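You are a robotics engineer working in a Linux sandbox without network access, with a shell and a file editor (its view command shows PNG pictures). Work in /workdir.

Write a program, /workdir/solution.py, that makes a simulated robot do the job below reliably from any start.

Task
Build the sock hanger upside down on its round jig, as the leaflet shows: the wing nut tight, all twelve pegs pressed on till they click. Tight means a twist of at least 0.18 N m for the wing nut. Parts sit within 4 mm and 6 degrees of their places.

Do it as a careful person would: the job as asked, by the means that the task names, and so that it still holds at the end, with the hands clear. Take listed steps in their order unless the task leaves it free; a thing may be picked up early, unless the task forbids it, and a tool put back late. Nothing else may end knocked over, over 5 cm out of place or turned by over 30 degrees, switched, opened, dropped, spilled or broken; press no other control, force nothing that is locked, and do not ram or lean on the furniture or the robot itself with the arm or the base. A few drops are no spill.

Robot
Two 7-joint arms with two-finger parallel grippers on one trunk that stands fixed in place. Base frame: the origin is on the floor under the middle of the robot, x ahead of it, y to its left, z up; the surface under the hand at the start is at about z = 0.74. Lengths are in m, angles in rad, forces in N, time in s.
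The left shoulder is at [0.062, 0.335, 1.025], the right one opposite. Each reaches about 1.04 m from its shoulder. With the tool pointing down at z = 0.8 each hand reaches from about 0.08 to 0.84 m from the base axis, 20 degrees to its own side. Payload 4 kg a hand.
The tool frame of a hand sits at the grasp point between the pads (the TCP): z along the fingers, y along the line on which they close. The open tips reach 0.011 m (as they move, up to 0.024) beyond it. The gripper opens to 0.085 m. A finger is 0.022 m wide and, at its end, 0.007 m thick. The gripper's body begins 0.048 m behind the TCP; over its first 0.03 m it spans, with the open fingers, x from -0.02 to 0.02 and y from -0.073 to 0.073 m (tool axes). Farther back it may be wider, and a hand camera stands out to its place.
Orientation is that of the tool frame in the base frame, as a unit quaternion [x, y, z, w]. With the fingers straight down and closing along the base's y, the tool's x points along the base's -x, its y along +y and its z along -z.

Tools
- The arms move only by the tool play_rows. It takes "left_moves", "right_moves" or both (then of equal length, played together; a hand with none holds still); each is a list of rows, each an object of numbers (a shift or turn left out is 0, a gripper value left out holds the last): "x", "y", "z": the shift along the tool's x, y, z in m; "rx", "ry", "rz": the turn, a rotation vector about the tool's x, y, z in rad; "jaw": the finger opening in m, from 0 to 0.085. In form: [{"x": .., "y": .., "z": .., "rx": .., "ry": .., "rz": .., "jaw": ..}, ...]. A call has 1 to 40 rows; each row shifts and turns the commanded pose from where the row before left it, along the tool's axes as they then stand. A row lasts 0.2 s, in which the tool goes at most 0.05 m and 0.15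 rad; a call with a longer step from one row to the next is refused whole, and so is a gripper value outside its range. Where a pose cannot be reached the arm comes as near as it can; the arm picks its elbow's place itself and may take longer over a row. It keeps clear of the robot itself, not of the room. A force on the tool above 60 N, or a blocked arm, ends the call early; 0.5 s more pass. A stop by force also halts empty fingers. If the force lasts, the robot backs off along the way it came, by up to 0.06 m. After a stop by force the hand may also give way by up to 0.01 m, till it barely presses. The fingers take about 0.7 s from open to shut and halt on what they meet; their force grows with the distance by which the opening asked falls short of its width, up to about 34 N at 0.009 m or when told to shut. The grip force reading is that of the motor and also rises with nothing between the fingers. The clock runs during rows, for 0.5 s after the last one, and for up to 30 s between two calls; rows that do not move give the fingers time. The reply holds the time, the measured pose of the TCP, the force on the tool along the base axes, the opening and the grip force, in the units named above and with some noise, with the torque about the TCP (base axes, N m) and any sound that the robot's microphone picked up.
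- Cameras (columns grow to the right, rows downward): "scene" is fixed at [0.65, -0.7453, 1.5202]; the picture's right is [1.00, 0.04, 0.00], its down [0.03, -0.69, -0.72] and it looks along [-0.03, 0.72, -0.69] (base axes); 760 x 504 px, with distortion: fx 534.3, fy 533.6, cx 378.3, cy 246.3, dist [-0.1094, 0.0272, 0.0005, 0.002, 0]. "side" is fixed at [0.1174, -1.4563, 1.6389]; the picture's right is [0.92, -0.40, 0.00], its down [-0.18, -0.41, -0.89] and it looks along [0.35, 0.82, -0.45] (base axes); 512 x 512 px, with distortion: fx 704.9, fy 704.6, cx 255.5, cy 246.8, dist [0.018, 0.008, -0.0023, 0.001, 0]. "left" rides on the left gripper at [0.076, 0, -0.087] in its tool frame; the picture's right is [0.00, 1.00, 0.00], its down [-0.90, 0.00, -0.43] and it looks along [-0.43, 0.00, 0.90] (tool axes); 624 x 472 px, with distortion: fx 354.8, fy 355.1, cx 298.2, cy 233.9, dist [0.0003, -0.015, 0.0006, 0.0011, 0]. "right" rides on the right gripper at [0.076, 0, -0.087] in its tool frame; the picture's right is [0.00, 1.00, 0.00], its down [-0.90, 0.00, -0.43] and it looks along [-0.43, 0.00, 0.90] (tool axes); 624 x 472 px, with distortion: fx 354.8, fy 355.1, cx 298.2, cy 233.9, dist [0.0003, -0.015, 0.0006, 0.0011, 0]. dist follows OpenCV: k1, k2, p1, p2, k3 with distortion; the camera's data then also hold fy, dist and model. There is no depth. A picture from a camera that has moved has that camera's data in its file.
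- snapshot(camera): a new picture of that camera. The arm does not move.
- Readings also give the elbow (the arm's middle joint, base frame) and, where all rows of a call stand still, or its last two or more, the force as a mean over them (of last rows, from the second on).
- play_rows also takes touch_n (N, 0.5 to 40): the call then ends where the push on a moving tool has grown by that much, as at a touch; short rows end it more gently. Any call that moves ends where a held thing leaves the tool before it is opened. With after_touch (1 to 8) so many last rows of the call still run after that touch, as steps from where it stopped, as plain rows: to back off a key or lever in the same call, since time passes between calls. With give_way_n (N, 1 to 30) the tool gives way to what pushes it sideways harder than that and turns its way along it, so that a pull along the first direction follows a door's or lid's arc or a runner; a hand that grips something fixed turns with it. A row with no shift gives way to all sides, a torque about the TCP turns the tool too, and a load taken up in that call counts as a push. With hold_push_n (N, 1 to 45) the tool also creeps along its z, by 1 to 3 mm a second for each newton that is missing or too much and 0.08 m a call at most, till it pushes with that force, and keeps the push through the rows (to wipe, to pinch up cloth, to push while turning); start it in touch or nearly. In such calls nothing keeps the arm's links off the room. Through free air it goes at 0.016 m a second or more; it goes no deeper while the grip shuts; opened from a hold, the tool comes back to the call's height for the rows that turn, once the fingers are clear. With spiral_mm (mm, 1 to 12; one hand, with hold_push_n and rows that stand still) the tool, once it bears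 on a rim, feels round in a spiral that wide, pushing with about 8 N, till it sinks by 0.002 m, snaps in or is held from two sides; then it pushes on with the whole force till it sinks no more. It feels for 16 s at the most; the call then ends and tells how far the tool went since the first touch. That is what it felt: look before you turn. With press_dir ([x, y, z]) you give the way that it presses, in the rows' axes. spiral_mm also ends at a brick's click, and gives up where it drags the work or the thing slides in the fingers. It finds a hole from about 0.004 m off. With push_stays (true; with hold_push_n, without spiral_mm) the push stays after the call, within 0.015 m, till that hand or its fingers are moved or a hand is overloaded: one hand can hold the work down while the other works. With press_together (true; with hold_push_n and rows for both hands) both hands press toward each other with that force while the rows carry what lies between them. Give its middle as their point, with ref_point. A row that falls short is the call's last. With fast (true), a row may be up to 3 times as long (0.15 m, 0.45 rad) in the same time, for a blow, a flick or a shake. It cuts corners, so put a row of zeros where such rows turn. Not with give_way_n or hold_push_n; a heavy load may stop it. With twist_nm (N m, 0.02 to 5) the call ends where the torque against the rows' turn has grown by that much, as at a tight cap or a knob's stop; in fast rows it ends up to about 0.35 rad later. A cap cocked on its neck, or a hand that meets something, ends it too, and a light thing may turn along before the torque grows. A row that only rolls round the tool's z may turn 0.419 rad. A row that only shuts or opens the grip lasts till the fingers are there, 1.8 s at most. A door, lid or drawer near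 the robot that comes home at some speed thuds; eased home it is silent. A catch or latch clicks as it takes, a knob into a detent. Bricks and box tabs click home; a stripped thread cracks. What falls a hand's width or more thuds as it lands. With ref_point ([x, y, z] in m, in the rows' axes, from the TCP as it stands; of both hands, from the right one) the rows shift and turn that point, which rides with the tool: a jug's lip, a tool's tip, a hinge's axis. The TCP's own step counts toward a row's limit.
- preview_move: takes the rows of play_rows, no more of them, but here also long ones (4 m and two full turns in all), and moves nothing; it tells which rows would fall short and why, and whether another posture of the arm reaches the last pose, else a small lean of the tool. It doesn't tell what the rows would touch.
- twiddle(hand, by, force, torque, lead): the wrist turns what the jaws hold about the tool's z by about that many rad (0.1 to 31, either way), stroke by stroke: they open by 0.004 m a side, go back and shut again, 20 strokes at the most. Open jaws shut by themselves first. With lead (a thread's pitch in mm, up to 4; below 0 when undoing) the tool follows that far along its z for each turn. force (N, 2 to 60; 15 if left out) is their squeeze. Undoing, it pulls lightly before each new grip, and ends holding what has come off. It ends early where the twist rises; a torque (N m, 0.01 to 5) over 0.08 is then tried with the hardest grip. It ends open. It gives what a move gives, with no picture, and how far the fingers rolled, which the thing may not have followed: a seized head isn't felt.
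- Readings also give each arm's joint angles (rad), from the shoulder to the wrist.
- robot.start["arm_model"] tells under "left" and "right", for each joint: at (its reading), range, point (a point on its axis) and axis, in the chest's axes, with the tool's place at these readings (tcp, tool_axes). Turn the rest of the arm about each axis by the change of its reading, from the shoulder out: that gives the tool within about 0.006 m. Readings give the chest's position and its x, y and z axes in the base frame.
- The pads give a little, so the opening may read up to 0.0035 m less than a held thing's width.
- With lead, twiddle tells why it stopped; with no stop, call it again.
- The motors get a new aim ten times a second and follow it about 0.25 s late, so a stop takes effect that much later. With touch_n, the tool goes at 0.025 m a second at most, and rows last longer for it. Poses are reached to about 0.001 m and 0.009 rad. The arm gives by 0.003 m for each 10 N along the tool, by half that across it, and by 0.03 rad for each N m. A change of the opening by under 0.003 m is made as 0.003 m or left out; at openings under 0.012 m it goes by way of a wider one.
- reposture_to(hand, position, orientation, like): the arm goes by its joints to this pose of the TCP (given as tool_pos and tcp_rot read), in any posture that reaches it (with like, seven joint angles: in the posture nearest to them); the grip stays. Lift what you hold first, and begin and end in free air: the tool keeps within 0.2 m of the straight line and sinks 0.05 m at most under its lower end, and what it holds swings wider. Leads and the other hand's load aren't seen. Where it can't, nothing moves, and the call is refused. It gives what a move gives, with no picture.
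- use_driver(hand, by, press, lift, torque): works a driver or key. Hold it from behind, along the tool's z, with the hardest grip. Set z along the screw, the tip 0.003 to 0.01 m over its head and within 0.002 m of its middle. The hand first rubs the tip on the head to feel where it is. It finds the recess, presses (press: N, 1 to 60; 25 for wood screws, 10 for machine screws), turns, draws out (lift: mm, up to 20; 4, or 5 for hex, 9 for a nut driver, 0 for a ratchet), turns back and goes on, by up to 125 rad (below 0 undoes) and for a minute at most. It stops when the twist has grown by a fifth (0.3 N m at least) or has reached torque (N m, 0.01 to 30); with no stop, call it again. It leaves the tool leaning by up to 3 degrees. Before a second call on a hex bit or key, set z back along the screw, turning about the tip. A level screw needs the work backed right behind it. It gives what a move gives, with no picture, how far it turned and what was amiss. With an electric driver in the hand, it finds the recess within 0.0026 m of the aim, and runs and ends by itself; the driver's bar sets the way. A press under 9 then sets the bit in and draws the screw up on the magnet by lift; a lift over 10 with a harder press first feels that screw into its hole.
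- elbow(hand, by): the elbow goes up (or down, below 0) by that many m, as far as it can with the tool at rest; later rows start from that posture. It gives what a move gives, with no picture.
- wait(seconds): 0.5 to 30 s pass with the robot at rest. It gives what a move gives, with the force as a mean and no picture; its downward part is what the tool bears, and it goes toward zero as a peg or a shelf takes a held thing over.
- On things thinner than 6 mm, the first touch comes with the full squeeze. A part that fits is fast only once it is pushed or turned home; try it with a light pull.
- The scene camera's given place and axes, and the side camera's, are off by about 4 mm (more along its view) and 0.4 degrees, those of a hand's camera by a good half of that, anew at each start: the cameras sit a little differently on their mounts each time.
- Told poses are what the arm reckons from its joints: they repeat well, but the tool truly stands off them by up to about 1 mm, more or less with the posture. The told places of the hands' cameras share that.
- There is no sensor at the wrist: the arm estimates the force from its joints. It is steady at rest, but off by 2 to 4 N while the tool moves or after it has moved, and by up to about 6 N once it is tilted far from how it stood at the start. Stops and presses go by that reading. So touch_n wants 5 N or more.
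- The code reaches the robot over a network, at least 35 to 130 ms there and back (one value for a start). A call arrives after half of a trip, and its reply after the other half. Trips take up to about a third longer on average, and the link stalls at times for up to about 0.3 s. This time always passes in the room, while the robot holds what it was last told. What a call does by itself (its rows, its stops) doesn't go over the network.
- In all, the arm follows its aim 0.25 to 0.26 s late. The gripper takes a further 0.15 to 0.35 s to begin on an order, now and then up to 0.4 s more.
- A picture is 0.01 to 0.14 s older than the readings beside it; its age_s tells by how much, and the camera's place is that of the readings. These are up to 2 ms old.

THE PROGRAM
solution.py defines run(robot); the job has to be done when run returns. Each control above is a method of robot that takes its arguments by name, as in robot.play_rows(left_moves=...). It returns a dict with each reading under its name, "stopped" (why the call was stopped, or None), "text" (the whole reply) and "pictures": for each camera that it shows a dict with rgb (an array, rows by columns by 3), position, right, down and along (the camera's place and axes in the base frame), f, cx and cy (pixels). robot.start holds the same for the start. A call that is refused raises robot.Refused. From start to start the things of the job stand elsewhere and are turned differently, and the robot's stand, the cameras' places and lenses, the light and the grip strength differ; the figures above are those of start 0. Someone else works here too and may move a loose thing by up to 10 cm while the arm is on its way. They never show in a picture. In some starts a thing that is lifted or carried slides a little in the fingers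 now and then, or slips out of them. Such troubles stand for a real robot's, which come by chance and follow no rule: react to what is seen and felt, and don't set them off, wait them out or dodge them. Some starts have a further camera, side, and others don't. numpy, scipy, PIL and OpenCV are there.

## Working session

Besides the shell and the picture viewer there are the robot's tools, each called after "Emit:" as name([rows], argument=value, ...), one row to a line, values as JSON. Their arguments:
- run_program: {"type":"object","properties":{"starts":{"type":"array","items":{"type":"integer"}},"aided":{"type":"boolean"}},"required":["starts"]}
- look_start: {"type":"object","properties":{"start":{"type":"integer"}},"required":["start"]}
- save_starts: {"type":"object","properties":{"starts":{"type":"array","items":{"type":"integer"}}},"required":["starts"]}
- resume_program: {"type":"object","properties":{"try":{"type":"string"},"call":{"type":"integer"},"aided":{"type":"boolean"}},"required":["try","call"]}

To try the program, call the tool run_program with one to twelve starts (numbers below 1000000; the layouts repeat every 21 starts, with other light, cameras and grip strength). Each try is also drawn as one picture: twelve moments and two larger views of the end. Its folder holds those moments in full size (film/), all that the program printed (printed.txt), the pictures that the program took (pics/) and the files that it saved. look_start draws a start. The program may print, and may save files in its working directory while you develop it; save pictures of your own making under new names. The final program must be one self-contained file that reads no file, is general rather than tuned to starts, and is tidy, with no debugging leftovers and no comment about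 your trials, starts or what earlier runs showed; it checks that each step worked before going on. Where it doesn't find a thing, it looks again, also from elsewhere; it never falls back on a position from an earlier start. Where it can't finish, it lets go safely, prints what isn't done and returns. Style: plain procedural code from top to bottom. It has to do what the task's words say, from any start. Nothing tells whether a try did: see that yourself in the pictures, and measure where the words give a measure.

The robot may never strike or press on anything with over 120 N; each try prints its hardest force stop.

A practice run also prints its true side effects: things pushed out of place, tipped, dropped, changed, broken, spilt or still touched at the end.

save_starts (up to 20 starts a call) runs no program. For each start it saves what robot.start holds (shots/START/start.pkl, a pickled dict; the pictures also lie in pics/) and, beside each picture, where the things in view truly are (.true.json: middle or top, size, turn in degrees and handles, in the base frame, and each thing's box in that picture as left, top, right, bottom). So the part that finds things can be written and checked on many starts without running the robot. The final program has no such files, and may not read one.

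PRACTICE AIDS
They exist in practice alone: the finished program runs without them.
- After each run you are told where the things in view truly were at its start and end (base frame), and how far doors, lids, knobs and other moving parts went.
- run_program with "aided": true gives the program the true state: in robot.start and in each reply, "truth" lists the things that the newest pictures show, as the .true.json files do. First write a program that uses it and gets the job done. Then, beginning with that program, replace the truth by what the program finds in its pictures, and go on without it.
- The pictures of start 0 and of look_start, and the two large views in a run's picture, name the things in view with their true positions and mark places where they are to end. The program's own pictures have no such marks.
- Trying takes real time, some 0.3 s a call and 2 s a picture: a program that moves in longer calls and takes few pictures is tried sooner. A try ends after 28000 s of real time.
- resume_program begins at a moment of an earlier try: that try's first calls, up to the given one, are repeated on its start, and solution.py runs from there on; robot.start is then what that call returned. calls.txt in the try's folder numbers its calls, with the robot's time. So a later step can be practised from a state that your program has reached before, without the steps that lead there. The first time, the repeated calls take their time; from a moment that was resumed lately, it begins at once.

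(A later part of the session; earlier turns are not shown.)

```bash
cd /workdir; cat src/d_motion.py src/e_find.py src/f_plan.py
```

```text
# ---------------------------------------------------------------- moving a hand

DOWNWARD = np.diag([-1.0, 1.0, -1.0, 1.0])
WRIST = (0, 0, -0.3095)
EASY_REACH, FULL_REACH = 0.724, 0.7315


class Stuck(Exception):
    """The job cannot go on."""


def hand_pose(position, yaw, pitch=0.0):
    """Fingers down, the camera looking along yaw; a positive pitch leans the wrist to the camera's side."""
    return frame(position, (0, 0, yaw)) @ frame(rotvec=(0, -pitch, 0)) @ DOWNWARD


def split(pose):
    """A tool pose as six numbers that blend well: position, lean about x and y, and yaw."""
    lean = unit(np.cross(UP, -pose[:3, 2])) * np.arccos(np.clip(-pose[2, 2], -1, 1))
    return np.r_[pose[:3, 3], lean[:2], yaw_of(frame(rotvec=-lean) @ pose @ DOWNWARD)]


def join(numbers):
    return frame(numbers[:3], (*numbers[3:5], 0)) @ spin(numbers[5]) @ DOWNWARD


def blend(start, goal, turn=None, step=0.04):
    """Poses from start to goal, a row apart; turn is the change of yaw, the short way if left out."""
    first, last = split(start), split(goal)
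    last[5] = nearest_turn(last[5], first[5] + (turn or 0))
    change = last - first
    count = int(max(length(change[:3]) / step, (length(change[3:5]) + abs(change[5])) / 0.14)) + 1
    return [join(first + change * k / count) for k in range(1, count + 1)]


def stretch(hand, pose):
    return length(apply(pose, WRIST) - hand["shoulder"])


def bearing(hand, pose):
    return azimuth(apply(pose, WRIST) - hand["shoulder"])


def within_reach(hand, pose):
    """The pose, drawn level toward the shoulder as far as the arm needs."""
    out = apply(pose, WRIST) - hand["shoulder"]
    spare = np.sqrt(max(FULL_REACH ** 2 - out[2] ** 2, 0.04)) - length(out[:2])
    return frame(min(spare, 0) * level_way(azimuth(out))) @ pose


def take_readings(job, reply):
    for name in ("left", "right"):
        job[name].update(pose=frame(reply[name + "_tool_pos"], Rotation.from_quat(reply[name + "_tcp_rot"]).as_rotvec()),
                         opening=reply[name + "_opening"], roll=reply[name + "_joint angles"][6],
                         force=np.array(reply[name + "_force"]))
    job["heard"] += "".join(line for line in reply.get("text", "").splitlines() if line.startswith("heard"))
    return reply


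def play(job, hand, rows, **options):
    for start in range(0, len(rows), 40):
        reply = take_readings(job, job["robot"].play_rows(**{hand["name"] + "_moves": rows[start:start + 40]}, **options))
        if reply["stopped"]:
            break
    return reply


def rows_through(start, poses, step=0.045):
    rows = []
    for goal in poses:
        for pose in blend(start, goal, step=step):
            change = inv(start) @ pose
            rows.append(dict(zip(("x", "y", "z", "rx", "ry", "rz"), np.r_[change[:3, 3], rotvec_of(change)].tolist())))
            start = pose
    return rows


def move(job, hand, *poses, jaw=None, step=0.045, **options):
    """Takes the tool through the poses and lets it come to rest."""
    rows = rows_through(hand["pose"], poses, step) + [{"x": 0.0}] * 2
    if jaw is not None:
        rows[0]["jaw"] = jaw
    return play(job, hand, rows, **options)


def set_jaw(job, hand, opening):
    return play(job, hand, [{"jaw": opening}])


def wound_yaw(hand):
    """The tool's yaw, with whole turns counted as the last joint is wound."""
    return nearest_turn(split(hand["pose"])[5], bearing(hand, hand["pose"]) + np.pi + hand["roll sense"] * hand["roll"])


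def roll(job, hand, angle, step=0.4, **options):
    """Turns the tool about its own axis, clockwise as seen from above."""
    count = int(abs(angle) / step) + 1
    return play(job, hand, [{"rz": angle / count}] * count + [{"x": 0.0}], **options)


def carry_lift(job, pose, load):
    """How far the tool has to rise for the fingers and their load to pass over everything."""
    points = [(x, y, 0.025) for x in (-0.012, 0.012) for y in (-0.05, 0.05)] + [(0.1, 0, -0.08)]
    if load:
        points = np.r_[points, apply(inv(load["grasp"]), load["part"]["body"]["corners"])]
    return max(0.0, job["ceiling"] - apply(pose, points)[:, 2].min())


def way_across(job, hand, goal):
    """Poses over everything, from above the hand to above the goal, turning the way that the last joint's range allows."""
    turn = nearest_turn(split(goal)[5], bearing(hand, goal) + np.pi) - wound_yaw(hand)
    start, end = (raised(pose, carry_lift(job, pose, hand["load"])) for pose in (hand["pose"], goal))
    return [within_reach(hand, raised(pose, carry_lift(job, pose, hand["load"]))) for pose in [start] + blend(start, end, turn)]


def travel(job, hand, goal, jaw):
    """Takes the empty hand up, across and down to the goal."""
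    move(job, hand, *way_across(job, hand, goal), within_reach(hand, goal), jaw=jaw)


def park(job, hand):
    travel(job, hand, hand_pose(hand["shoulder"] * (1, 1.2, 1) + (0.36, 0, 0.03), np.pi), OPEN)


def change_hands(job):
    """Parks the hand that is at work and gives the work to the other one."""
    park(job, job["hand"])
    job["hand"] = job["left"] if job["hand"] is job["right"] else job["right"]


def look(job, hand):
    view = make_view(job["robot"].snapshot(camera=hand["name"])["pictures"][hand["name"]], hand)
    hand["pose"] = view["tool"]
    return view


def look_from(job, hand, target, distance, swing=0.0, pitch=-22 * DEG, lean=0.0):
    """A picture with the target in the part of the view that the fingers leave free; lean takes it from the side."""
    pose = hand_pose(target, azimuth(hand["shoulder"] - target) + swing, pitch) @ frame(rotvec=(lean, 0, 0))
    travel(job, hand, pose @ frame(-MOUNT[:3, 3] - distance * np.array([-0.24, 0, 0.97])), OPEN)
    return look(job, hand)


# ---------------------------------------------------------------- keeping track of the hanger

GOOD_FIT = 0.55


def find_hub(job, hand):
    """Finds the hub, and from it and the open pads how this hand's camera really sits."""
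    floor = job["table"] + JIG_HEIGHT
    guesses = [job["hub"][:2, 3]] * 2 if "hub" in job else []
    for x, y in guesses + [(0.68, 0), (0.62, 0.15), (0.62, -0.15), (0.78, 0), (0.55, 0)]:
        places = [job["hub"]] if guesses else likely_places(
            look_from(job, hand, np.array([x, y, floor]), 0.3), HUB_DISC, np.eye(4), floor, [])
        guesses = guesses[1:]
        if not places:
            continue
        views = [look_from(job, hand, places[0][:3, 3], 0.17, swing * DEG) for swing in (-50, 50)]
        hub, share = max((locate(views[:1], HUB, places[0] @ spin(turn * DEG), (4, 4, 8, 0.2, 0.2, 6), widths=(20, 10, 5, 2))
                          for turn in range(0, 60, 12)), key=best_fit)

        def frames(x):
            return [frame(six[:3] * MM, six[3:] * DEG) for six in x.reshape(-1, 6)]

        def poses_for(x):
            shift, mount, *slack = frames(x)
            return ([view["tool"] @ inv(error @ mount) @ inv(view["tool"]) @ hub @ shift for view, error in zip(views, slack)]
                    + [view["tool"] @ inv(mount) for view in views])

        sights = [(view, HUB, [(view["fingers"], view["tool"], False)]) for view in views] + [(view, PADS, []) for view in views]
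        spread = np.r_[3, 3, 3, 0.1, 0.1, 3, 2.5, 2.5, 2.5, 0.3, 0.3, 0.3, [0.3, 0.3, 0.3, 0.1, 0.1, 0.05] * 2]
        x, shares, _ = fit(sights, poses_for, spread, (28, 18, 10, 5, 3, 2, 2))
        if shares.min() > GOOD_FIT:
            shift, hand["mount error"], *_ = frames(x)
            job["hub"] = frame((hub @ shift)[:3, 3]) @ spin(yaw_of(hub @ shift))
            job["table"] = job["hub"][2, 3] - JIG_HEIGHT
            job["ceiling"] = job["hub"][2, 3] + BOLT_TOP + 0.008
            return
    raise Stuck("the hub was not found")


def new_place(part, seat, on=None):
    """A place for a part, on the hub or on another part; play is how the part stands off it once it is in."""
    return {"part": part, "seat": seat, "on": on, "play": np.eye(4)}


def where(job, place):
    return where(job, place["on"]) @ place["seat"] @ place["play"] if place else job["hub"]


def built(job, part):
    return [place for place in job["built"] if place["part"] is part]


def built_bodies(job, besides=None):
    return [(place["part"]["body"], where(job, place)) for place in without(job["built"], besides)]


def jig_body(job, sunk=0.0):
    return JIG, frame(job["hub"][:3, 3] - sunk * UP)


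def screening(bodies):
    return [(body, pose, False) for body, pose in bodies]


def follow_hub(job, view, hidden_by=(), widest=16):
    """Notes where the hub now stands in the jig, and the arms and the cover on the hub: all of them have some play.

    They are sought up to widest pixels away. Gives the share of edges that fit, for the hub and for each of those parts.
    """
    places = built(job, ARM) + built(job, COVER)

    def plays_for(x):
        return [frame((a * MM, b * MM, 0), (0, 0, yaw_of(place["play"]) + turn * DEG))
                for place, (a, b, turn) in zip(places, x[4:].reshape(-1, 3))]

    def poses_for(x):
        hub = job["hub"] @ frame(x[:3] * MM, (0, 0, x[3] * DEG))
        return [hub] + [hub @ place["seat"] @ play for place, play in zip(places, plays_for(x))]

    in_front = [(view["fingers"], view["tool"]), *hidden_by]
    sights = [(view, place["part"] if place else HUB, screening(in_front + built_bodies(job, place))) for place in [None] + places]
    spread = np.r_[1.5, 1.5, 1.2, 1.5, [0.25, 0.25, 1.5] * len(places)]
    x, shares, _ = max((fit(sights, poses_for, spread, widths) for widths in ((6, 3, 2, 2), (widest, widest // 2 + 2, 6, 3, 2, 2))),
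                       key=lambda result: result[1].sum())
    if shares.max() > GOOD_FIT:
        job["hub"] = raised(poses_for(x)[0], -x[2] * MM)
        for place, play in zip(places, plays_for(x)):
            place["play"] = play
    return shares


def look_over(job, hand):
    """Looks at the whole hanger from two sides, and from further ones till it has been seen well twice."""
    seen = 0
    for swing in (-60, 60, 0, -100, 100):
        seen += follow_hub(job, look_from(job, hand, job["hub"][:3, 3], 0.24, swing * DEG), widest=30).mean() > 0.45
        if seen == 2:
            return
    raise Stuck("the hanger is no longer seen in its jig")


# ---------------------------------------------------------------- finding loose parts

ON_FLOOR = (3, 3, 0.4, 0.15, 0.15, 5)
ANYHOW = (4, 4, 8, 10, 10, 10)


def middle_of(thing):
    return apply(thing["pose"], thing["part"]["middle"])


def bottom_of(thing):
    return apply(thing["pose"], thing["part"]["body"]["corners"])[:, 2].min()


def on_jig(job, thing):
    return bottom_of(thing) > job["hub"][2, 3] - 0.02 and off_centre(job, middle_of(thing)) < JIG_RADIUS + 0.01


def off_centre(job, point):
    return length(point[:2] - job["hub"][:2, 3])


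def loose(job, part):
    return [thing for thing in job["loose"] if thing["part"] is part]


def loose_bodies(job, besides=None):
    return [(thing["part"]["body"], thing["pose"]) for thing in without(job["loose"], besides)]


def missing(job, part):
    return part["count"] - len(built(job, part)) - len(loose(job, part))


def note_things(job, part, found):
    """Adds finds to the loose things; of two that overlap, the one that fits its pictures better stays.

    An arm on its side also passes for an upright one, but not the other way round, so it is given a start.
    """
    for pose, share in sorted(found, key=best_fit, reverse=True):
        find = {"part": part, "pose": pose, "merit": share + 0.15 * (part is ARM and not is_upright(pose))}
        middle, height = middle_of(find), bottom_of(find) - job["table"] - JIG_HEIGHT * on_jig(job, find)
        if (share < (0.4 if part is PEG and is_upright(pose) else GOOD_FIT)
                or not -5 * MM < height < 0.025 or middle[0] < 0.45 or length(middle[:2]) > 1.05
                or any(gap_between(part["body"], pose, body, place) < -2.5 * MM for body, place in built_bodies(job))):
            continue
        rivals = [thing for thing in loose(job, part) if gap_between(part["body"], pose, part["body"], thing["pose"]) < -1.5 * MM]
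        if all(find["merit"] > thing["merit"] for thing in rivals):
            job["loose"] = functools.reduce(without, rivals, job["loose"]) + [find]


def scan(job, views, part, thorough):
    """Notes the parts of this kind that the views show upright; if thorough, any new ones, however and wherever they lie."""
    known = built_bodies(job) + (loose_bodies(job) if thorough else [])
    rests = part["rests"] if thorough else [np.eye(4)]
    heights = [0] + [BOARD_HEIGHT] * (thorough or part is PEG) + [JIG_HEIGHT] * thorough
    for rest, height, view in itertools.product(rests, heights, views):
        floor, screens, found = job["table"] + height, known + [jig_body(job)] * (height < JIG_HEIGHT), []
        for pose in search(view, part, rest, floor, screens):
            settled, share = locate(views, part, pose, ON_FLOOR, screening(screens), widths=(4, 2, 2))
            found.append((raised(settled, floor - bottom_of({"part": part, "pose": settled})), share))
            if thorough and share < 0.75:
                propped, share = locate(views, part, pose, ANYHOW, screening(screens), widths=(16, 10, 6, 3, 2, 2))
                found.append((propped, share - 0.1))
        note_things(job, part, found)


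def beside_jig(job, hand, ahead, aside):
    """A point of the table on the hand's own side of the jig."""
    return job["hub"][:3, 3] + (ahead, np.sign(hand["shoulder"][1]) * aside, -JIG_HEIGHT)


def lookouts(job, hand):
    """Where to look for a missing part, as (target, swing, pitch): from above, then under the jig, then from aside."""
    centre, side, lost_at = job["hub"][:3, 3], np.sign(hand["shoulder"][1]), job["lost at"]
    targets = [centre] + [beside_jig(job, hand, *place) for place in ((-0.08, 0.26), (0.13, 0.24), (0, 0.45))]
    under = [centre + 0.11 * level_way(side * way * DEG) - JIG_HEIGHT * UP for way in (150, 100, 70)]
    if lost_at is not None:
        targets, under = (sorted(points, key=lambda point: length((point - lost_at)[:2])) for points in (targets, under))
    first = [lost_at] if lost_at is not None and side * lost_at[1] > -JIG_RADIUS else []
    return ([(target, (0, 40, -40)[len(job["tried"]) % 3] * DEG, -22 * DEG) for target in first]
            + [(target, 0, -22 * DEG) for target in targets]
            + [(target, azimuth(centre - target) - azimuth(hand["shoulder"] - target), 25 * DEG) for target in under]
            + [(target, swing * DEG, -22 * DEG) for target in targets[:3] for swing in (60, -60)])


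def hunt(job, hand, part):
    """Looks for the parts of this kind that are missing, first where one was lost, then all round on the hand's side."""
    def look_round(target, swing, pitch, further):
        height = JIG_HEIGHT * (off_centre(job, target) < JIG_RADIUS and target[2] > job["table"] + 0.05)
        target = np.r_[target[:2], job["table"] + height]
        views = [look_from(job, hand, target, job["ceiling"] - target[2] + further, swing, pitch + more * DEG, lean * DEG)
                 for more, lean in ((0, 25), (17, 0), (0, -25))]
        scan(job, views, part, True)

    for target, swing, pitch in lookouts(job, hand):
        if missing(job, part) <= 0:
            break
        known = job["loose"]
        look_round(target, swing, pitch, 0.14 if target is job["lost at"] else 0.19)
        for thing in functools.reduce(without, known, job["loose"]):
            if length((middle_of(thing) - target)[:2]) > 0.05:
                job["loose"] = without(job["loose"], thing)
                look_round(middle_of(thing), swing, pitch, 0.14)
    job["lost at"] = None


def survey(job, hand, parts):
    """Finds the parts of these kinds that are laid out on the hand's side of the jig."""
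    for ahead, aside, pitch in ((-0.08, 0.28, -16), (0.13, 0.26, -24)):
        views = [look_from(job, hand, beside_jig(job, hand, ahead, aside), 0.34, 0, pitch * DEG, lean * DEG)
                 for lean in (0, -20 * np.sign(hand["shoulder"][1]))]
        for part in parts:
            scan(job, views, part, False)
    for part in parts:
        hunt(job, hand, part)


def note_loss(job, position, thing=None):
    job["lost at"], job["loose"] = position, without(job["loose"], thing)


def look_again(job, hand, thing):
    """Refines a loose thing's pose from where the hand stands. False if it is not there."""
    others = screening(built_bodies(job) + ([] if on_jig(job, thing) else [jig_body(job)]))
    others += [(other["part"]["body"], other["pose"], other["part"] is thing["part"]) for other in without(job["loose"], thing)]
    pose, share = locate([look(job, hand)], thing["part"], thing["pose"], ON_FLOOR, others)
    if share < 0.33:
        note_loss(job, middle_of(thing), thing)
        return False
    thing["pose"] = raised(pose, thing["pose"][2, 3] - pose[2, 3])
    return True


# ---------------------------------------------------------------- choosing grasps

STANDOFF = 0.05
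STEEPEST_LEAN = 63 * DEG


def grasp_at(point, lowest, width, opening, yaw, pitch):
    """A way to hold a part: the pads meet it at this point and end at the height lowest (mm, in the part's frame)."""
    aside = 3.5 * np.clip(pitch / 15, -1, 1) * (point[2] - lowest < 8)
    depth = (point[2] - lowest - (8.5 - abs(aside)) * abs(np.sin(pitch * DEG))) / np.cos(pitch * DEG)
    contact = np.array([aside * MM, 0, tip_length(width) - depth * MM])
    return {"grasp": hand_pose(np.array(point) * MM, yaw * DEG, pitch * DEG) @ frame(-contact),
            "contact": contact, "width": width, "opening": opening, "give": 3.5 * MM}


def fitting_grasps(part):
    """The grasps by which a part can be put in its place, the best first."""
    if part is ARM:
        return [grasp_at((48, 0, 6), 2, 0.0128, opening, 0, pitch) for opening in (0.032, 0.022) for pitch in (-5, 5, 15, 20)]
    if part is COVER:
        return [grasp_at((0, 0, 5), 1.5, 0.053, 0.072, yaw, pitch) for pitch in (-10, -20, -28) for yaw in range(0, 360, 15)]
    if part is NUT:
        return [grasp_at((0, 0, 10), 1.5, 0.0175, 0.036, yaw, 0) for yaw in (0, 180)]
    return [grasp_at((0, 0, 56), 43, 0.0114, 0.028, yaw, pitch) for pitch in (-15, -25, -32, -38) for yaw in (0, 180)]


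def rough_grasps(thing):
    """Grasps from all sides on a thing as it lies, roomy and deep ones first. They only serve to move it."""
    pose, dots = thing["pose"], apply(thing["pose"], thing["part"]["body"]["dots"]) / MM
    yaws = yaw_of(pose) + np.arange(0, 360, 15) * DEG
    for (depth, room), grip in itertools.product(((6.3, 13), (6.3, 7), (1, 9)), thing["part"]["grips"]):
        point = apply(pose, np.array(grip) * MM) / MM
        lowest = max(bottom_of(thing) / MM + 1.5, point[2] - depth)
        seen = [turned((dots - point)[dots[:, 2] > lowest, :2], -yaw) for yaw in yaws]
        spans = [np.r_[0, flat[np.abs(flat[:, 0]) < 11, 1]] for flat in seen]
        widths = np.array([np.ptp(span) for span in spans])
        squeezed = minimum_filter1d(widths, 5, mode="wrap")
        for k, pitch in itertools.product(np.argsort(widths), (-15, -30, 0, -45, 15, -60)):
            if 3 < widths[k] < min(squeezed[k] + 5, 72):
                centre = point + level_way(yaws[k] + 90 * DEG) * (spans[k].min() + widths[k] / 2)
                hold = grasp_at(centre, lowest, round(squeezed[k]) * MM, round(widths[k] + room) * MM, yaws[k] / DEG, pitch)
                yield dict(hold, grasp=inv(pose) @ hold["grasp"], give=6 * MM)


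def fallen_grasps(thing):
    """Grasps across a part that lies on its side, with the hand at all sorts of leans."""
    (point, width), pose = thing["part"]["pinch"], thing["pose"]
    point = apply(pose, np.array(point) * MM) / MM
    lowest = max(bottom_of(thing) / MM + 1.5, point[2] - 7)
    for pitch, yaw in itertools.product((0,) if thing["part"] is ARM else (-45, -55, -35, -25, -10, 0, 15), (0, 180)):
        hold = grasp_at(point, lowest, width, width + 0.016, azimuth(pose[:3, 2]) / DEG + yaw, pitch)
        yield dict(hold, grasp=inv(pose) @ hold["grasp"], give=6 * MM)


def obstacles(job, thing=None):
    """All that is known to stand about, except this loose thing; what it lies on is set a little lower."""
    jig = jig_body(job, 4 * MM if thing and on_jig(job, thing) else 0)
    return [jig, (HUB["body"], job["hub"])] + built_bodies(job) + job["board"] + loose_bodies(job, thing)


def is_clear(job, body, poses, thing, margin):
    others = obstacles(job, thing)
    return all(gap_between(body, pose, other, place, max(margin, MM)) >= margin for pose in poses for other, place in others)


def reaches(job, hand, tool, load, limit):
    """Whether the arm is long enough for this pose and the way up from it, and the wrist need not bend too far."""
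    outward_lean = -tool[:3, 2] @ level_way(bearing(hand, tool))
    return (max(stretch(hand, tool), stretch(hand, raised(tool, carry_lift(job, tool, load)))) < limit
            and outward_lean < np.sin(27 * DEG) and -tool[2, 2] > np.cos(STEEPEST_LEAN))


def backed_off(job, tool, distance=STANDOFF):
    """The tool drawn back along its axis by this distance, and further where it reaches under the jig."""
    under = max(JIG_RADIUS + 0.02 - off_centre(job, tool[:3, 3]), 0) * (tool[2, 3] < job["hub"][2, 3])
    return tool @ frame((0, 0, -distance - under))


def way_in_is_clear(job, thing, tool, opening, margin):
    body, ready = hand_shape(opening), backed_off(job, tool)
    above = raised(ready, carry_lift(job, ready, None))
    room = np.where(body["corners"][:, 2] < -0.04, 0.01, -MM)
    return ((apply(tool, body["corners"])[:, 2] > job["table"] + room).all() and is_clear(job, body, [tool], thing, margin)
            and is_clear(job, body, blend(tool, ready, step=0.015) + blend(ready, above, step=0.02), thing, margin))


def way_out(job, hand, thing, hold, limit, margin):
    """The poses by which the hand lifts a loose thing, or None if it cannot take it so."""
    body, tool, load = thing["part"]["body"], thing["pose"] @ hold["grasp"], dict(hold, part=thing["part"])
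    if not (reaches(job, hand, tool, load, limit) and way_in_is_clear(job, thing, tool, hold["opening"], margin)):
        return None
    room = min(gap_between(body, thing["pose"], other, place, 4 * MM) for other, place in obstacles(job, thing)) - MM
    outward = unit((tool[:3, 3] - job["hub"][:3, 3]) * (1, 1, 0))
    for slide in (0, 0.02, 0.04, 0.07, 0.1):
        low = [raised(tool, 3 * MM), frame(slide * outward) @ raised(tool, 3 * MM)]
        high = raised(low[1], carry_lift(job, low[1], load))
        path = blend(*low, step=0.01) + blend(low[1], high, step=0.01)
        if (is_clear(job, body, [step @ inv(hold["grasp"]) for step in path[2:]], thing, min(room, 2 * MM) if slide else room)
                and is_clear(job, hand_shape(hold["width"]), path[::2], thing, min(margin, 2 * MM))):
            return low + [raised(low[1], 0.015)]
    return None


def like_poses(job, place):
    return [where(job, place) @ spin(turn * DEG) for turn in place["part"]["turns"]]


def plan_fitting(job, hand, thing, place, margin):
    """A grasp by which a loose thing can go straight to this place."""
    part, goals = thing["part"], like_poses(job, place)
    limit = FULL_REACH if part is NUT else EASY_REACH
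    for hold in fitting_grasps(part) if is_upright(thing["pose"]) else ():
        if (any(reaches(job, hand, goal @ hold["grasp"], dict(hold, part=part), limit) for goal in goals)
                and way_out(job, hand, thing, hold, EASY_REACH, margin)):
            return hold
    return None


def handy_place(job, hand):
    return beside_jig(job, hand, 0.04, abs(hand["shoulder"][1]))


def free_spots(job, hand, part, pose, room, turns):
    """Where a part, in this attitude but turned by one of the turns, would lie on the table with room round it."""
    points = [beside_jig(job, hand, x, y)
              for x in np.arange(-0.1, 0.15, 0.02) for y in np.arange(0.17, 0.53, 0.025) if np.hypot(x, y) > 0.21]
    thing = {"part": part, "pose": pose}
    centred = frame(-np.r_[middle_of(thing)[:2], bottom_of(thing)]) @ pose
    for point in sorted(points, key=lambda point: length(point - handy_place(job, hand))):
        for turn in turns:
            spot = {"part": part, "pose": frame(point) @ spin(turn * DEG) @ centred, "merit": 1.0}
            if is_clear(job, part["body"], [spot["pose"]], spot, room):
                yield spot


def righted(pose, slack=0.0):
    """The pose, tipped back the shortest way till it is upright but for slack."""
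    tilt = np.arccos(np.clip(pose[2, 2], -1, 1))
    return frame(rotvec=unit(np.cross(pose[:3, 2], UP)) * max(tilt - slack, 0)) @ pose


def was_tried(job, tool):
    return any(length(tool[:3, 3] - other[:3, 3]) < 6 * MM and length(rotvec_of(inv(tool) @ other)) < 20 * DEG for other in job["tried"])


def usable(job, hand, thing, holds, margin):
    """The first few of the holds by which the hand can lift the thing and which have not failed on it before."""
    holds = (hold for hold in holds if not was_tried(job, thing["pose"] @ hold["grasp"]))
    return list(itertools.islice((hold for hold in holds if way_out(job, hand, thing, hold, EASY_REACH, margin)), 12))


def spot_for(job, hand, thing, holds, pose, suits):
    """One of the holds, and a spot that suits, on which the hand can set the thing down in the attitude of this pose."""
    job = dict(job, loose=without(job["loose"], thing))
    upward = [hold for hold in holds if -(pose @ hold["grasp"])[2, 2] > np.cos(STEEPEST_LEAN)]
    for spot in free_spots(job, hand, thing["part"], pose, 0.015, (0, 30, -30, 60, -60, 90, -90, 135, -135, 180)) if upward else ():
        fitting = [hold for hold in upward if reaches(job, hand, spot["pose"] @ hold["grasp"], None, EASY_REACH)]
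        for hold in fitting if fitting and suits(job, spot) else ():
            if way_out(job, hand, spot, hold, EASY_REACH, 0.01):
                return hold, spot
    return None


def plan_shift(job, hand, thing, place, margin):
    """A grasp and a spot by which an awkward thing can be set upright where it is easy to take.

    A fallen one that cannot be stood up from where it lies is first laid down where it can.
    """
    def easy_to_take(job, spot):
        return not is_upright(spot["pose"], 2 * DEG) or plan_fitting(job, hand, spot, place, 0.01)

    def stand_up(job, thing, margin=0.01):
        upright = righted(thing["pose"], thing["part"]["slack"] * DEG)
        holds = [hold for hold in fallen_grasps(thing) if -(upright @ hold["grasp"])[2, 2] > np.cos(STEEPEST_LEAN)]
        return spot_for(job, hand, thing, usable(job, hand, thing, holds, margin), upright, easy_to_take)

    if is_upright(thing["pose"]):
        holds = usable(job, hand, thing, itertools.chain(fitting_grasps(thing["part"]), rough_grasps(thing)), margin)
        return spot_for(job, hand, thing, holds, righted(thing["pose"]), easy_to_take)
    return stand_up(job, thing, margin) or spot_for(
        job, hand, thing, usable(job, hand, thing, itertools.chain(fallen_grasps(thing), rough_grasps(thing)), margin),
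        thing["pose"], stand_up)


def plan_drag(job, hand, thing):
    """A pose in which the shut fingertips press on a low thing, and the shift that draws it into the open."""
    def room_after(pull, heights):
        return min(gap_between(body, raised(frame(pull) @ pose, height), other, place, 0.06)
                   for height in heights for other, place in obstacles(job, thing)[int(on_jig(job, thing)):])

    body, pose, middle = thing["part"]["body"], thing["pose"], middle_of(thing)
    if middle[2] > bottom_of(thing) + 0.02:
        return None
    above = middle + 0.014 * level_way(azimuth(middle - job["hub"][:3, 3])) * (thing["part"] is COVER) + 0.1 * UP
    point = above - UP * min(first_hit(body, apply(inv(pose), above), apply(inv(pose), [above - UP]))[0], 0.1)
    least = min(room_after(0 * UP, [0]) - MM, 2 * MM)
    pulls = [reach * level_way(way * DEG) for reach in (0.06, 0.03) for way in range(0, 360, 20)]
    pulls = [pull for pull in pulls if all(room_after(pull * k, [0]) > least for k in (0.25, 0.5, 0.75, 1)) and (
        off_centre(job, middle + pull) < JIG_RADIUS - 0.03 if on_jig(job, thing)
        else off_centre(job, middle + pull) > min(off_centre(job, middle) + 0.015, 0.25) and (middle + pull)[0] > 0.53)]
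    pulls.sort(key=lambda pull: 0.5 * length(middle + pull - handy_place(job, hand)) * (not on_jig(job, thing)) - room_after(pull, [0, 0.075]))
    for lean, way, yaw in itertools.product((10, 20, 28, 36, 45, 53, 60), range(0, 360, 20), range(0, 360, 30)) if pulls else ():
        tool = join(np.r_[0, 0, 0, lean * DEG * level_way(way * DEG)[:2], yaw * DEG])
        tips = apply(tool, [(x, y, tip_length(0)) for x in (-0.011, 0.011) for y in (-0.007, 0.007)])
        tool[:3, 3] = point - tips[tips[:, 2] < tips[:, 2].min() + MM].mean(0)
        if (reaches(job, hand, tool, None, EASY_REACH) and not was_tried(job, tool)
                and way_in_is_clear(job, thing, raised(tool, 3 * MM), 0.0, 3 * MM)):
            for pull in pulls[:8]:
                path = [frame(pull * k) @ raised(tool, 3 * MM) for k in (1, 0.7, 0.35)]
                if (reaches(job, hand, path[0], None, EASY_REACH) and is_clear(job, hand_shape(0.0), path, thing, 3 * MM)
                        and way_in_is_clear(job, thing, path[0], 0.0, 3 * MM)):
                    return tool, pull
    return None
```

```bash
cd /workdir; cat src/g_handle.py src/h_job.py
```

```text
# ---------------------------------------------------------------- taking and carrying parts

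FIRMLY_HELD = (0.8, 0.4, 0.4, 0.5, 0.4, 0.5)
SLID = (4, 0.3, 4, 0.4, 8, 0.6)
SLIDING_WAY = np.array([(0.0, 1.0)])  # a part that slides between the pads moves up or down in the picture
TOUCH = 14


def let_go(job, hand):
    set_jaw(job, hand, hand["load"]["opening"])
    hand["load"] = None
    move(job, hand, within_reach(hand, backed_off(job, hand["pose"], 0.03)))


def still_holds(job, hand):
    """Whether the load is still between the fingers; if not, the hand opens and counts as empty."""
    load = hand["load"]
    if load and (abs(hand["opening"] - load["width"]) > load["give"] or hand["opening"] < 1.5 * MM):
        note_loss(job, hand["pose"][:3, 3])
        let_go(job, hand)
    return bool(hand["load"])


def pick_up(job, hand, thing, hold, margin):
    """Looks at the thing from close by, goes down round it, grips and lifts it. False if the hand ends empty."""
    travel(job, hand, backed_off(job, thing["pose"] @ hold["grasp"]), hold["opening"])
    path = look_again(job, hand, thing) and way_out(job, hand, thing, hold, FULL_REACH, margin - MM)
    tool = thing["pose"] @ hold["grasp"]
    if path:
        job["loose"] = without(job["loose"], thing)
        hand["load"] = dict(hold, part=thing["part"])
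        move(job, hand, tool @ frame((0, 0, -0.035)))
        move(job, hand, tool @ frame((0, 0, -0.004)), touch_n=TOUCH)
        if length(hand["pose"][:3, 3] - tool[:3, 3]) > 7 * MM:
            note_loss(job, middle_of(thing))
            let_go(job, hand)
    if hand["load"]:
        move(job, hand, tool)
        hand["load"]["grasp"] = hold["grasp"] @ frame((inv(tool) @ hand["pose"])[:3, 3] * (1, 0, 1))
        set_jaw(job, hand, 0.0)
    if still_holds(job, hand):
        move(job, hand, *path, step=0.025)
    if not still_holds(job, hand):
        job["tried"].append(tool)
    return bool(hand["load"])


def spare_height(job, pose, load):
    """How far the hand and its load could come down from this pose and still pass over what stands near."""
    points = apply(pose, np.r_[hand_shape(load["width"])["dots"], apply(inv(load["grasp"]), load["part"]["body"]["dots"])])
    spare = points[:, 2].min() - job["table"] - 0.02
    for body, place in obstacles(job):
        corners = apply(place, body["corners"])
        middle = (corners.min(0) + corners.max(0))[:2] / 2
        near = length(points[:, :2] - middle) < length(corners[:, :2] - middle).max() + 0.025
        spare = min(spare, points[near, 2].min(initial=np.inf) - corners[:, 2].max())
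    return spare - 0.015


def carry(job, hand, goal):
    """Takes the load to above the goal, no higher than it has to go, so that it cannot fall far. False if it is lost."""
    poses = way_across(job, hand, goal)
    level = max(goal[2, 3], *(pose[2, 3] - spare_height(job, pose, hand["load"]) for pose in poses))
    move(job, hand, *(raised(pose, min(level - pose[2, 3], 0)) for pose in poses))
    return still_holds(job, hand)


def carry_to_jig(job, hand, goal):
    """Turns the load beside the jig and takes it over the rim from there, well away from the table's edge."""
    here, gate = hand["pose"][:3, 3], beside_jig(job, hand, 0.04, 0.26)
    gate = np.array([max(here[0], gate[0]), max(here[1], gate[1], key=abs), job["table"]])
    return ((off_centre(job, here) < JIG_RADIUS or carry(job, hand, frame(gate - goal[:3, 3]) @ goal))
            and carry(job, hand, goal))


def put_down(job, hand, spot, in_doubt=False):
    """Lowers the load onto a spot till it touches the table, and lets go. Unless surely upright, it is looked for afresh."""
    tool = spot["pose"] @ hand["load"]["grasp"]
    if carry(job, hand, tool):
        move(job, hand, raised(tool, 0.015))
    if still_holds(job, hand):
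        move(job, hand, raised(tool, -1.5 * MM), touch_n=TOUCH)
    if still_holds(job, hand):
        let_go(job, hand)
        job["loose"].append(spot)
        if in_doubt or not is_upright(spot["pose"], 2 * DEG):
            note_loss(job, middle_of(spot), spot)


def give_back(job, hand):
    """Puts a load that cannot be fitted as it is held back on the table, so that it can be taken afresh."""
    load = hand["load"]
    spots = list(free_spots(job, hand, load["part"], righted(hand["pose"] @ inv(load["grasp"])), 0.02, range(0, 360, 45)))
    spot = next((spot for spot in spots if way_out(job, hand, spot, load, EASY_REACH, 0.01)), spots[0])
    put_down(job, hand, spot, in_doubt=True)


def drag(job, hand, thing, tool, pull):
    """Presses the shut fingertips on a thing and draws it along."""
    expected = middle_of(thing)
    travel(job, hand, backed_off(job, tool), 0.0)
    if look_again(job, hand, thing) and length(middle_of(thing) - expected) < 5 * MM:
        move(job, hand, raised(tool, 5 * MM), touch_n=TOUCH)
        move(job, hand, raised(tool, -5 * MM), step=0.002, touch_n=6)
        pressing = raised(hand["pose"], -1.5 * MM)
        move(job, hand, pressing, frame(pull) @ pressing, step=0.008)
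        move(job, hand, backed_off(job, hand["pose"]))
        note_loss(job, expected + pull, thing)
    job["tried"].append(tool)


def work_on(job, hand, things, places):
    """Picks one of the things up for one of the places, which it gives; failing that, makes one easier to take.

    Gives None if the hand ends empty, and False if there is nothing that it can do.
    """
    for margin in (3 * MM, MM):
        for thing, place in itertools.product(things, places):
            if hold := plan_fitting(job, hand, thing, place, margin):
                return place if pick_up(job, hand, thing, hold, margin) else None
        for thing in things:
            if plan := plan_shift(job, hand, thing, places[0], margin):
                return put_down(job, hand, plan[1]) if pick_up(job, hand, thing, plan[0], margin) else None
    for thing in things:
        if plan := plan_drag(job, hand, thing):
            return drag(job, hand, thing, *plan)
    return False


def fetch(job, hand, places):
    """Picks up a part for one of the places and gives that place; None if this hand cannot get one."""
    part, dead_ends = places[0]["part"], 0
    for _ in range(12):
        if job["lost at"] is not None:
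            hunt(job, hand, part)
        things = sorted(loose(job, part), key=lambda thing: off_centre(job, middle_of(thing)))
        outcome = work_on(job, hand, [thing for thing in things if on_jig(job, thing)], places)
        if outcome is False:
            outcome = work_on(job, hand, [thing for thing in things if not on_jig(job, thing)], places)
        if outcome:
            return outcome
        if outcome is False and dead_ends:
            break
        if outcome is False:
            dead_ends += 1
            note_loss(job, middle_of(things[0]) if things else job["hub"][:3, 3], things[0] if things else None)
    return None


def sight(job, hand):
    """Measures, in one picture, how the load lies in the fingers and where the hanger stands. False unless both are seen."""
    view, load = look(job, hand), hand["load"]
    expected, pivot = view["tool"] @ inv(load["grasp"]), view["tool"] @ frame(load["contact"])
    held, share = locate([view], load["part"], expected, FIRMLY_HELD, pivot=pivot, widths=(6, 3, 2, 2), ways=SLIDING_WAY)
    if share < (0.5 if load["part"] is PEG else 0.7):
        seeds = [pivot @ frame(rotvec=(0, turn * DEG, 0)) @ inv(pivot) @ expected for turn in (0, -12, 12)]
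        slid, slid_share = max((locate([view], load["part"], seed, SLID, pivot=pivot, widths=widths, ways=SLIDING_WAY)
                                for seed in seeds for widths in ((10, 6, 3, 2, 2), (30, 16, 8, 4, 2, 2))), key=best_fit)
        if slid_share > max(0.7, share + 0.2):
            held, share = slid, slid_share
    if share > 0.25:
        load["grasp"] = inv(held) @ view["tool"]
    return follow_hub(job, view, [(load["part"]["body"], held)]).max() > 0.35 and share > 0.25


def off_place(job, hand, place):
    """How the load stands off its place: sideways, in height and in angle."""
    relative = inv(where(job, place)) @ hand["pose"] @ inv(hand["load"]["grasp"])
    return length(relative[:2, 3]), relative[2, 3], length(rotvec_of(relative))


def line_up(job, hand, place, height):
    """Brings the load to this height straight over its place. False if that fails; the load may then be lost."""
    def goal():
        return raised(where(job, place), height) @ hand["load"]["grasp"]

    if not carry_to_jig(job, hand, raised(goal(), 0.02)):
        return False
    for attempt in range(7):
        if not (still_holds(job, hand) and sight(job, hand) and reaches(job, hand, goal(), None, FULL_REACH + 2 * MM)):
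            return False
        aside, above, angle = off_place(job, hand, place)
        if aside < (0.3 + 0.2 * attempt) * MM and abs(above - height) < 2 * MM and angle < 1.5 * DEG:
            return True
        move(job, hand, raised(goal(), hand["pose"][2, 3] - goal()[2, 3]), goal(), step=0.015)
    return False


# ---------------------------------------------------------------- the steps of the leaflet

NUT_SEAT = ARM_HEIGHT + COVER_HEIGHT
THREAD = 7.5 * MM
WING_CLEARANCE = 0.056
TWIST = 0.35
EASE = 0.45
ON_BOLT = (1.5, 1.5, 1.5, 0.3, 0.3, 10)
GIVE_WAY = 0.6 * MM  # for each newton of side force on a peg


def is_in_place(job, hand, place):
    """Whether the part that the hand has just let go is seen in its place; in doubt, it looks from elsewhere too."""
    part = place["part"]
    for swing in (None, -60, 60):
        view = look(job, hand) if swing is None else look_from(job, hand, where(job, place)[:3, 3], 0.2, swing * DEG)
        follow_hub(job, view, [(part["body"], where(job, place))])
        pose, share = locate([view], part, where(job, place), (1, 1, 1, 1, 1, 3), screening(built_bodies(job)))
        off = inv(where(job, place)) @ pose
        if share > 0.35 and length(off[:3, 3]) < 3.5 * MM and length(rotvec_of(off)[:2]) < 4 * DEG:
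            return True
    note_loss(job, where(job, place)[:3, 3])
    return False


def lower_into(job, hand, place):
    """Lowers the load over a pin or the bolt till it rests in its place, and lets go there."""
    top = ARM_HEIGHT if place["part"] is ARM else BOLT_TOP
    for _ in range(3):
        if not line_up(job, hand, place, top - place["seat"][2, 3] + 4 * MM):
            return False
        move(job, hand, raised(where(job, place), -MM) @ hand["load"]["grasp"], touch_n=TOUCH)
        if not still_holds(job, hand):
            return False
        sight(job, hand)
        aside, above, angle = off_place(job, hand, place)
        if aside < 2.5 * MM and above < 4 * MM and angle < 6 * DEG:
            let_go(job, hand)
            return True
    return False


def lay_in(job, hand, place):
    return lower_into(job, hand, place) and is_in_place(job, hand, place)


def nudge(job, hand, pose):
    """Closes the fingers on the end of an arm so as to bring it to this pose, and opens them again."""
    holds = [grasp_at((98, 0, 6), 3, 0.0128, 0.05, yaw, pitch) for pitch in (-5, -15, -25, -35) for yaw in (0, 180)]
    for tool in [pose @ hold["grasp"] for hold in holds if reaches(job, hand, pose @ hold["grasp"], None, EASY_REACH)][:1]:
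        travel(job, hand, raised(tool, 0.025), 0.05)
        if not move(job, hand, tool, touch_n=TOUCH)["stopped"]:
            set_jaw(job, hand, 0.011)
            set_jaw(job, hand, 0.05)


def straighten_arms(job, hand):
    """Turning the nut turns the hub a little under the arms; nudges them back in line, first one way and then the other.

    The whole hanger gives way within its play in the jig, so each nudge goes as much further as the last fell short.
    """
    look_over(job, hand)
    for sense in (1, -1):
        aims = {}
        for _ in range(5):
            askew = [(k, arm) for k, arm in enumerate(built(job, ARM)) if sense * yaw_of(arm["play"]) > 1.5 * DEG]
            if not askew:
                break
            for k, arm in askew:
                aim = aims.get(k, where(job, arm)) @ spin(-yaw_of(arm["play"]))
                aims[k] = where(job, arm) @ spin(np.clip(yaw_of(inv(where(job, arm)) @ aim), -9 * DEG, 9 * DEG))
                nudge(job, hand, aims[k])
            look_over(job, hand)


def tighten(job, hand, idle):
    """Turns on in small steps till the twist, read at rest, stays well above the one asked for."""
    twists = [idle]
    while min(twists[-2:]) < idle + TWIST and len(twists) < 12:
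        twists.append(play(job, hand, [{"rz": 0.1}] + [{"x": 0.0}] * 4)[hand["name"] + "_moment"][2])
    return min(twists[-2:]) >= idle + TWIST


def screw_on(job, hand, place):
    """Sets the nut on the bolt and turns it, half a turn at a time, till it is tight.

    Each stroke turns about a point halfway back to where the hub stood, so that the hub does not wander in the jig.
    When the nut first bears on the cover, it is eased a little while the arms are set straight.
    """
    home, grip_height = job["hub"][:3, 3], hand["load"]["grasp"][2, 3]
    start_yaw = bearing(hand, hand_pose(home, 0)) + 1.5 * np.pi
    place["seat"] = frame((NUT_SEAT + THREAD) * UP)
    place["seat"] = place["seat"] @ spin(start_yaw - split(where(job, place) @ hand["load"]["grasp"])[5])
    if not lower_into(job, hand, place):
        return False
    nut, idle_twists, straight, tight = where(job, place), [], False, False
    for _ in range(30):
        set_jaw(job, hand, WING_CLEARANCE)
        view = look(job, hand)
        nut, share = max((locate([view], NUT, nut @ spin(turn * DEG), ON_BOLT) for turn in (0, -25, 25)), key=best_fit)
        height = nut[2, 3] - home[2] - NUT_SEAT
        if not tight and (share < 0.3 or length(nut[:2, 3] - home[:2]) > 7 * MM):
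            note_loss(job, home)
            return False
        follow_hub(job, view, [(NUT["body"], nut)])
        if tight and height > 3 * MM:
            raise Stuck("the wing nut jams above the cover")
        if tight:
            place["seat"] = frame(NUT_SEAT * UP) @ spin(yaw_of(nut) - yaw_of(job["hub"]))
            return True
        yaw = nearest_turn(yaw_of(nut), start_yaw, np.pi)
        roll(job, hand, wound_yaw(hand) - yaw)
        move(job, hand, hand_pose(np.r_[(nut[:2, 3] + home[:2]) / 2, nut[2, 3] + grip_height], yaw))
        set_jaw(job, hand, 0.0)
        push = {"hold_push_n": 5} if height > THREAD - 1.5 * MM else {}
        reply = roll(job, hand, yaw - start_yaw + np.pi, twist_nm=0.35, **push)
        if not reply["stopped"]:
            idle_twists.append(reply[hand["name"] + "_moment"][2])
        elif straight:
            tight = tighten(job, hand, np.median(idle_twists or [0.1]))
        elif height < 3.5 * MM:
            roll(job, hand, -EASE)
            set_jaw(job, hand, WING_CLEARANCE)
            grip, straight = hand["pose"], True
            straighten_arms(job, hand)
            travel(job, hand, grip, WING_CLEARANCE)
        nut = frame(nut[:3, 3], (0, 0, wound_yaw(hand)))
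    raise Stuck("the wing nut does not run down its thread")


def clicked(job):
    return "snap" in job["heard"] or "click" in job["heard"]


def press(job, hand, place, shift):
    """Presses the held peg down in steps, this far beside its place, till it clicks; then eases off.

    The arm bends under the push, so each step also sets the peg upright again and gives way to the side force.
    """
    start, aim, idle = hand["pose"], hand["pose"], hand["force"]
    steps = [shift - off_place(job, hand, place)[1] * UP] + [-0.005 * UP] * 16
    for step in steps:
        foot = frame((aim @ inv(hand["load"]["grasp"]))[:3, 3])
        righting = foot @ frame(rotvec=rotvec_of(start @ inv(hand["pose"])) * (1, 1, 0)) @ inv(foot)
        goal = frame(step + GIVE_WAY * (hand["force"] - idle) * (1, 1, 0)) @ righting @ aim
        stopped = play(job, hand, rows_through(aim, [goal], 0.004) + [{"x": 0.0}] * 2)["stopped"]
        aim = hand["pose"] if stopped else goal
        aside, above, _ = off_place(job, hand, place)
        if stopped or clicked(job) or hand["force"][2] - idle[2] > 52 or (aside > 6 * MM and above > 6 * MM) or above < -8 * MM:
            break
    play(job, hand, rows_through(aim, [hand["pose"]], 0.01) + [{"x": 0.0}] * 2)


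def press_on(job, hand, place):
    """Presses the held peg on its stud till it clicks, and lets go. Where it does not, it tries a little to each side."""
    job["heard"] = ""
    for x, y in [(0, 0), (0, 0), (1.5, 0), (-1.5, 0), (0, 1.5), (0, -1.5)]:
        if not line_up(job, hand, place, STUD_TOP - ARM_HEIGHT + 0.01):
            return False
        press(job, hand, place, np.array([x, y, 0]) * MM)
        if clicked(job):
            let_go(job, hand)
            return is_in_place(job, hand, place)
        move(job, hand, raised(hand["pose"], 0.02), step=0.004)
        if not still_holds(job, hand):
            return False
    return False


def fill(job, places, put_in):
    """Fetches a part for each of the places, the farthest first, and puts it in."""
    part, changes = places[0]["part"], 0
    for _ in range(len(places) + 8):
        hand = job["hand"]
        places.sort(key=lambda place: -length(apply(where(job, place), part["middle"]) - hand["shoulder"]))
        place = fetch(job, hand, places)
        if not place:
            if changes == 2:
                raise Stuck(f"no further {part['name']} was found where it can be picked up")
            change_hands(job)
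            changes += 1
            continue
        easiest = min(like_poses(job, place), key=lambda pose: stretch(hand, pose @ hand["load"]["grasp"]))
        place["seat"] = inv(where(job, place["on"])) @ easiest
        if put_in(job, hand, place):
            job["built"].append(place)
            places = without(places, place)
        else:
            if hand["load"]:
                give_back(job, hand)
            look_over(job, hand)
        if not places:
            return
    raise Stuck(f"the next {part['name']} does not go into its place")


def work_with(job, name):
    if job["hand"] is not job[name]:
        change_hands(job)
    return job["hand"]


def build(job):
    for name, parts in (("left", [ARM]), ("right", [PEG, COVER, NUT])):
        find_hub(job, work_with(job, name))
        survey(job, job["hand"], parts)
    job["board"] = [(BOARD_PATCH, frame(peg["pose"][:3, 3])) for peg in loose(job, PEG) if bottom_of(peg) > job["table"] + 5 * MM]
    work_with(job, "left")
    fill(job, [new_place(ARM, spin(k * 60 * DEG) @ frame((PIN_RADIUS, 0, 0))) for k in range(6)], lay_in)
    work_with(job, "right")
    fill(job, [new_place(COVER, frame(ARM_HEIGHT * UP))], lay_in)
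    work_with(job, "right")
    fill(job, [new_place(NUT, frame((NUT_SEAT + THREAD) * UP))], screw_on)
    straighten_arms(job, work_with(job, "right"))
    job["ceiling"] = job["hub"][2, 3] + ARM_HEIGHT + PEG_HEIGHT + 0.008
    for stud in STUDS:
        work_with(job, "right")
        fill(job, [new_place(PEG, frame((stud, 0, ARM_HEIGHT)), arm) for arm in built(job, ARM)], press_on)


def new_job(robot):
    job = {"robot": robot, "table": 0.74, "ceiling": 0.9, "loose": [], "built": [], "board": [], "heard": "",
           "lost at": None, "tried": []}
    for name in ("left", "right"):
        model = robot.start["arm_model"][name]
        job[name] = {"name": name, "load": None, "mount error": np.eye(4),
                     "shoulder": np.array(robot.start["chest position"]) + np.array(model["point"][0]) * (1, 1, 0),
                     "roll sense": -np.sign(np.dot(model["axis"][6], model["tool_axes"][2]))}
    job["hand"] = job["left"]
    take_readings(job, robot.start)
    return job


def run(robot):
    job = new_job(robot)
    try:
        build(job)
    except (Stuck, robot.Refused) as trouble:
        undone = [f"{part['count'] - len(built(job, part))} x {part['name']}"
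                  for part in (ARM, COVER, NUT, PEG) if len(built(job, part)) < part["count"]]
        print(f"Stopped, because {trouble}. Not fitted: {', '.join(undone)}.")
        if still_holds(job, job["hand"]):
            give_back(job, job["hand"])
    park(job, job["hand"])
```

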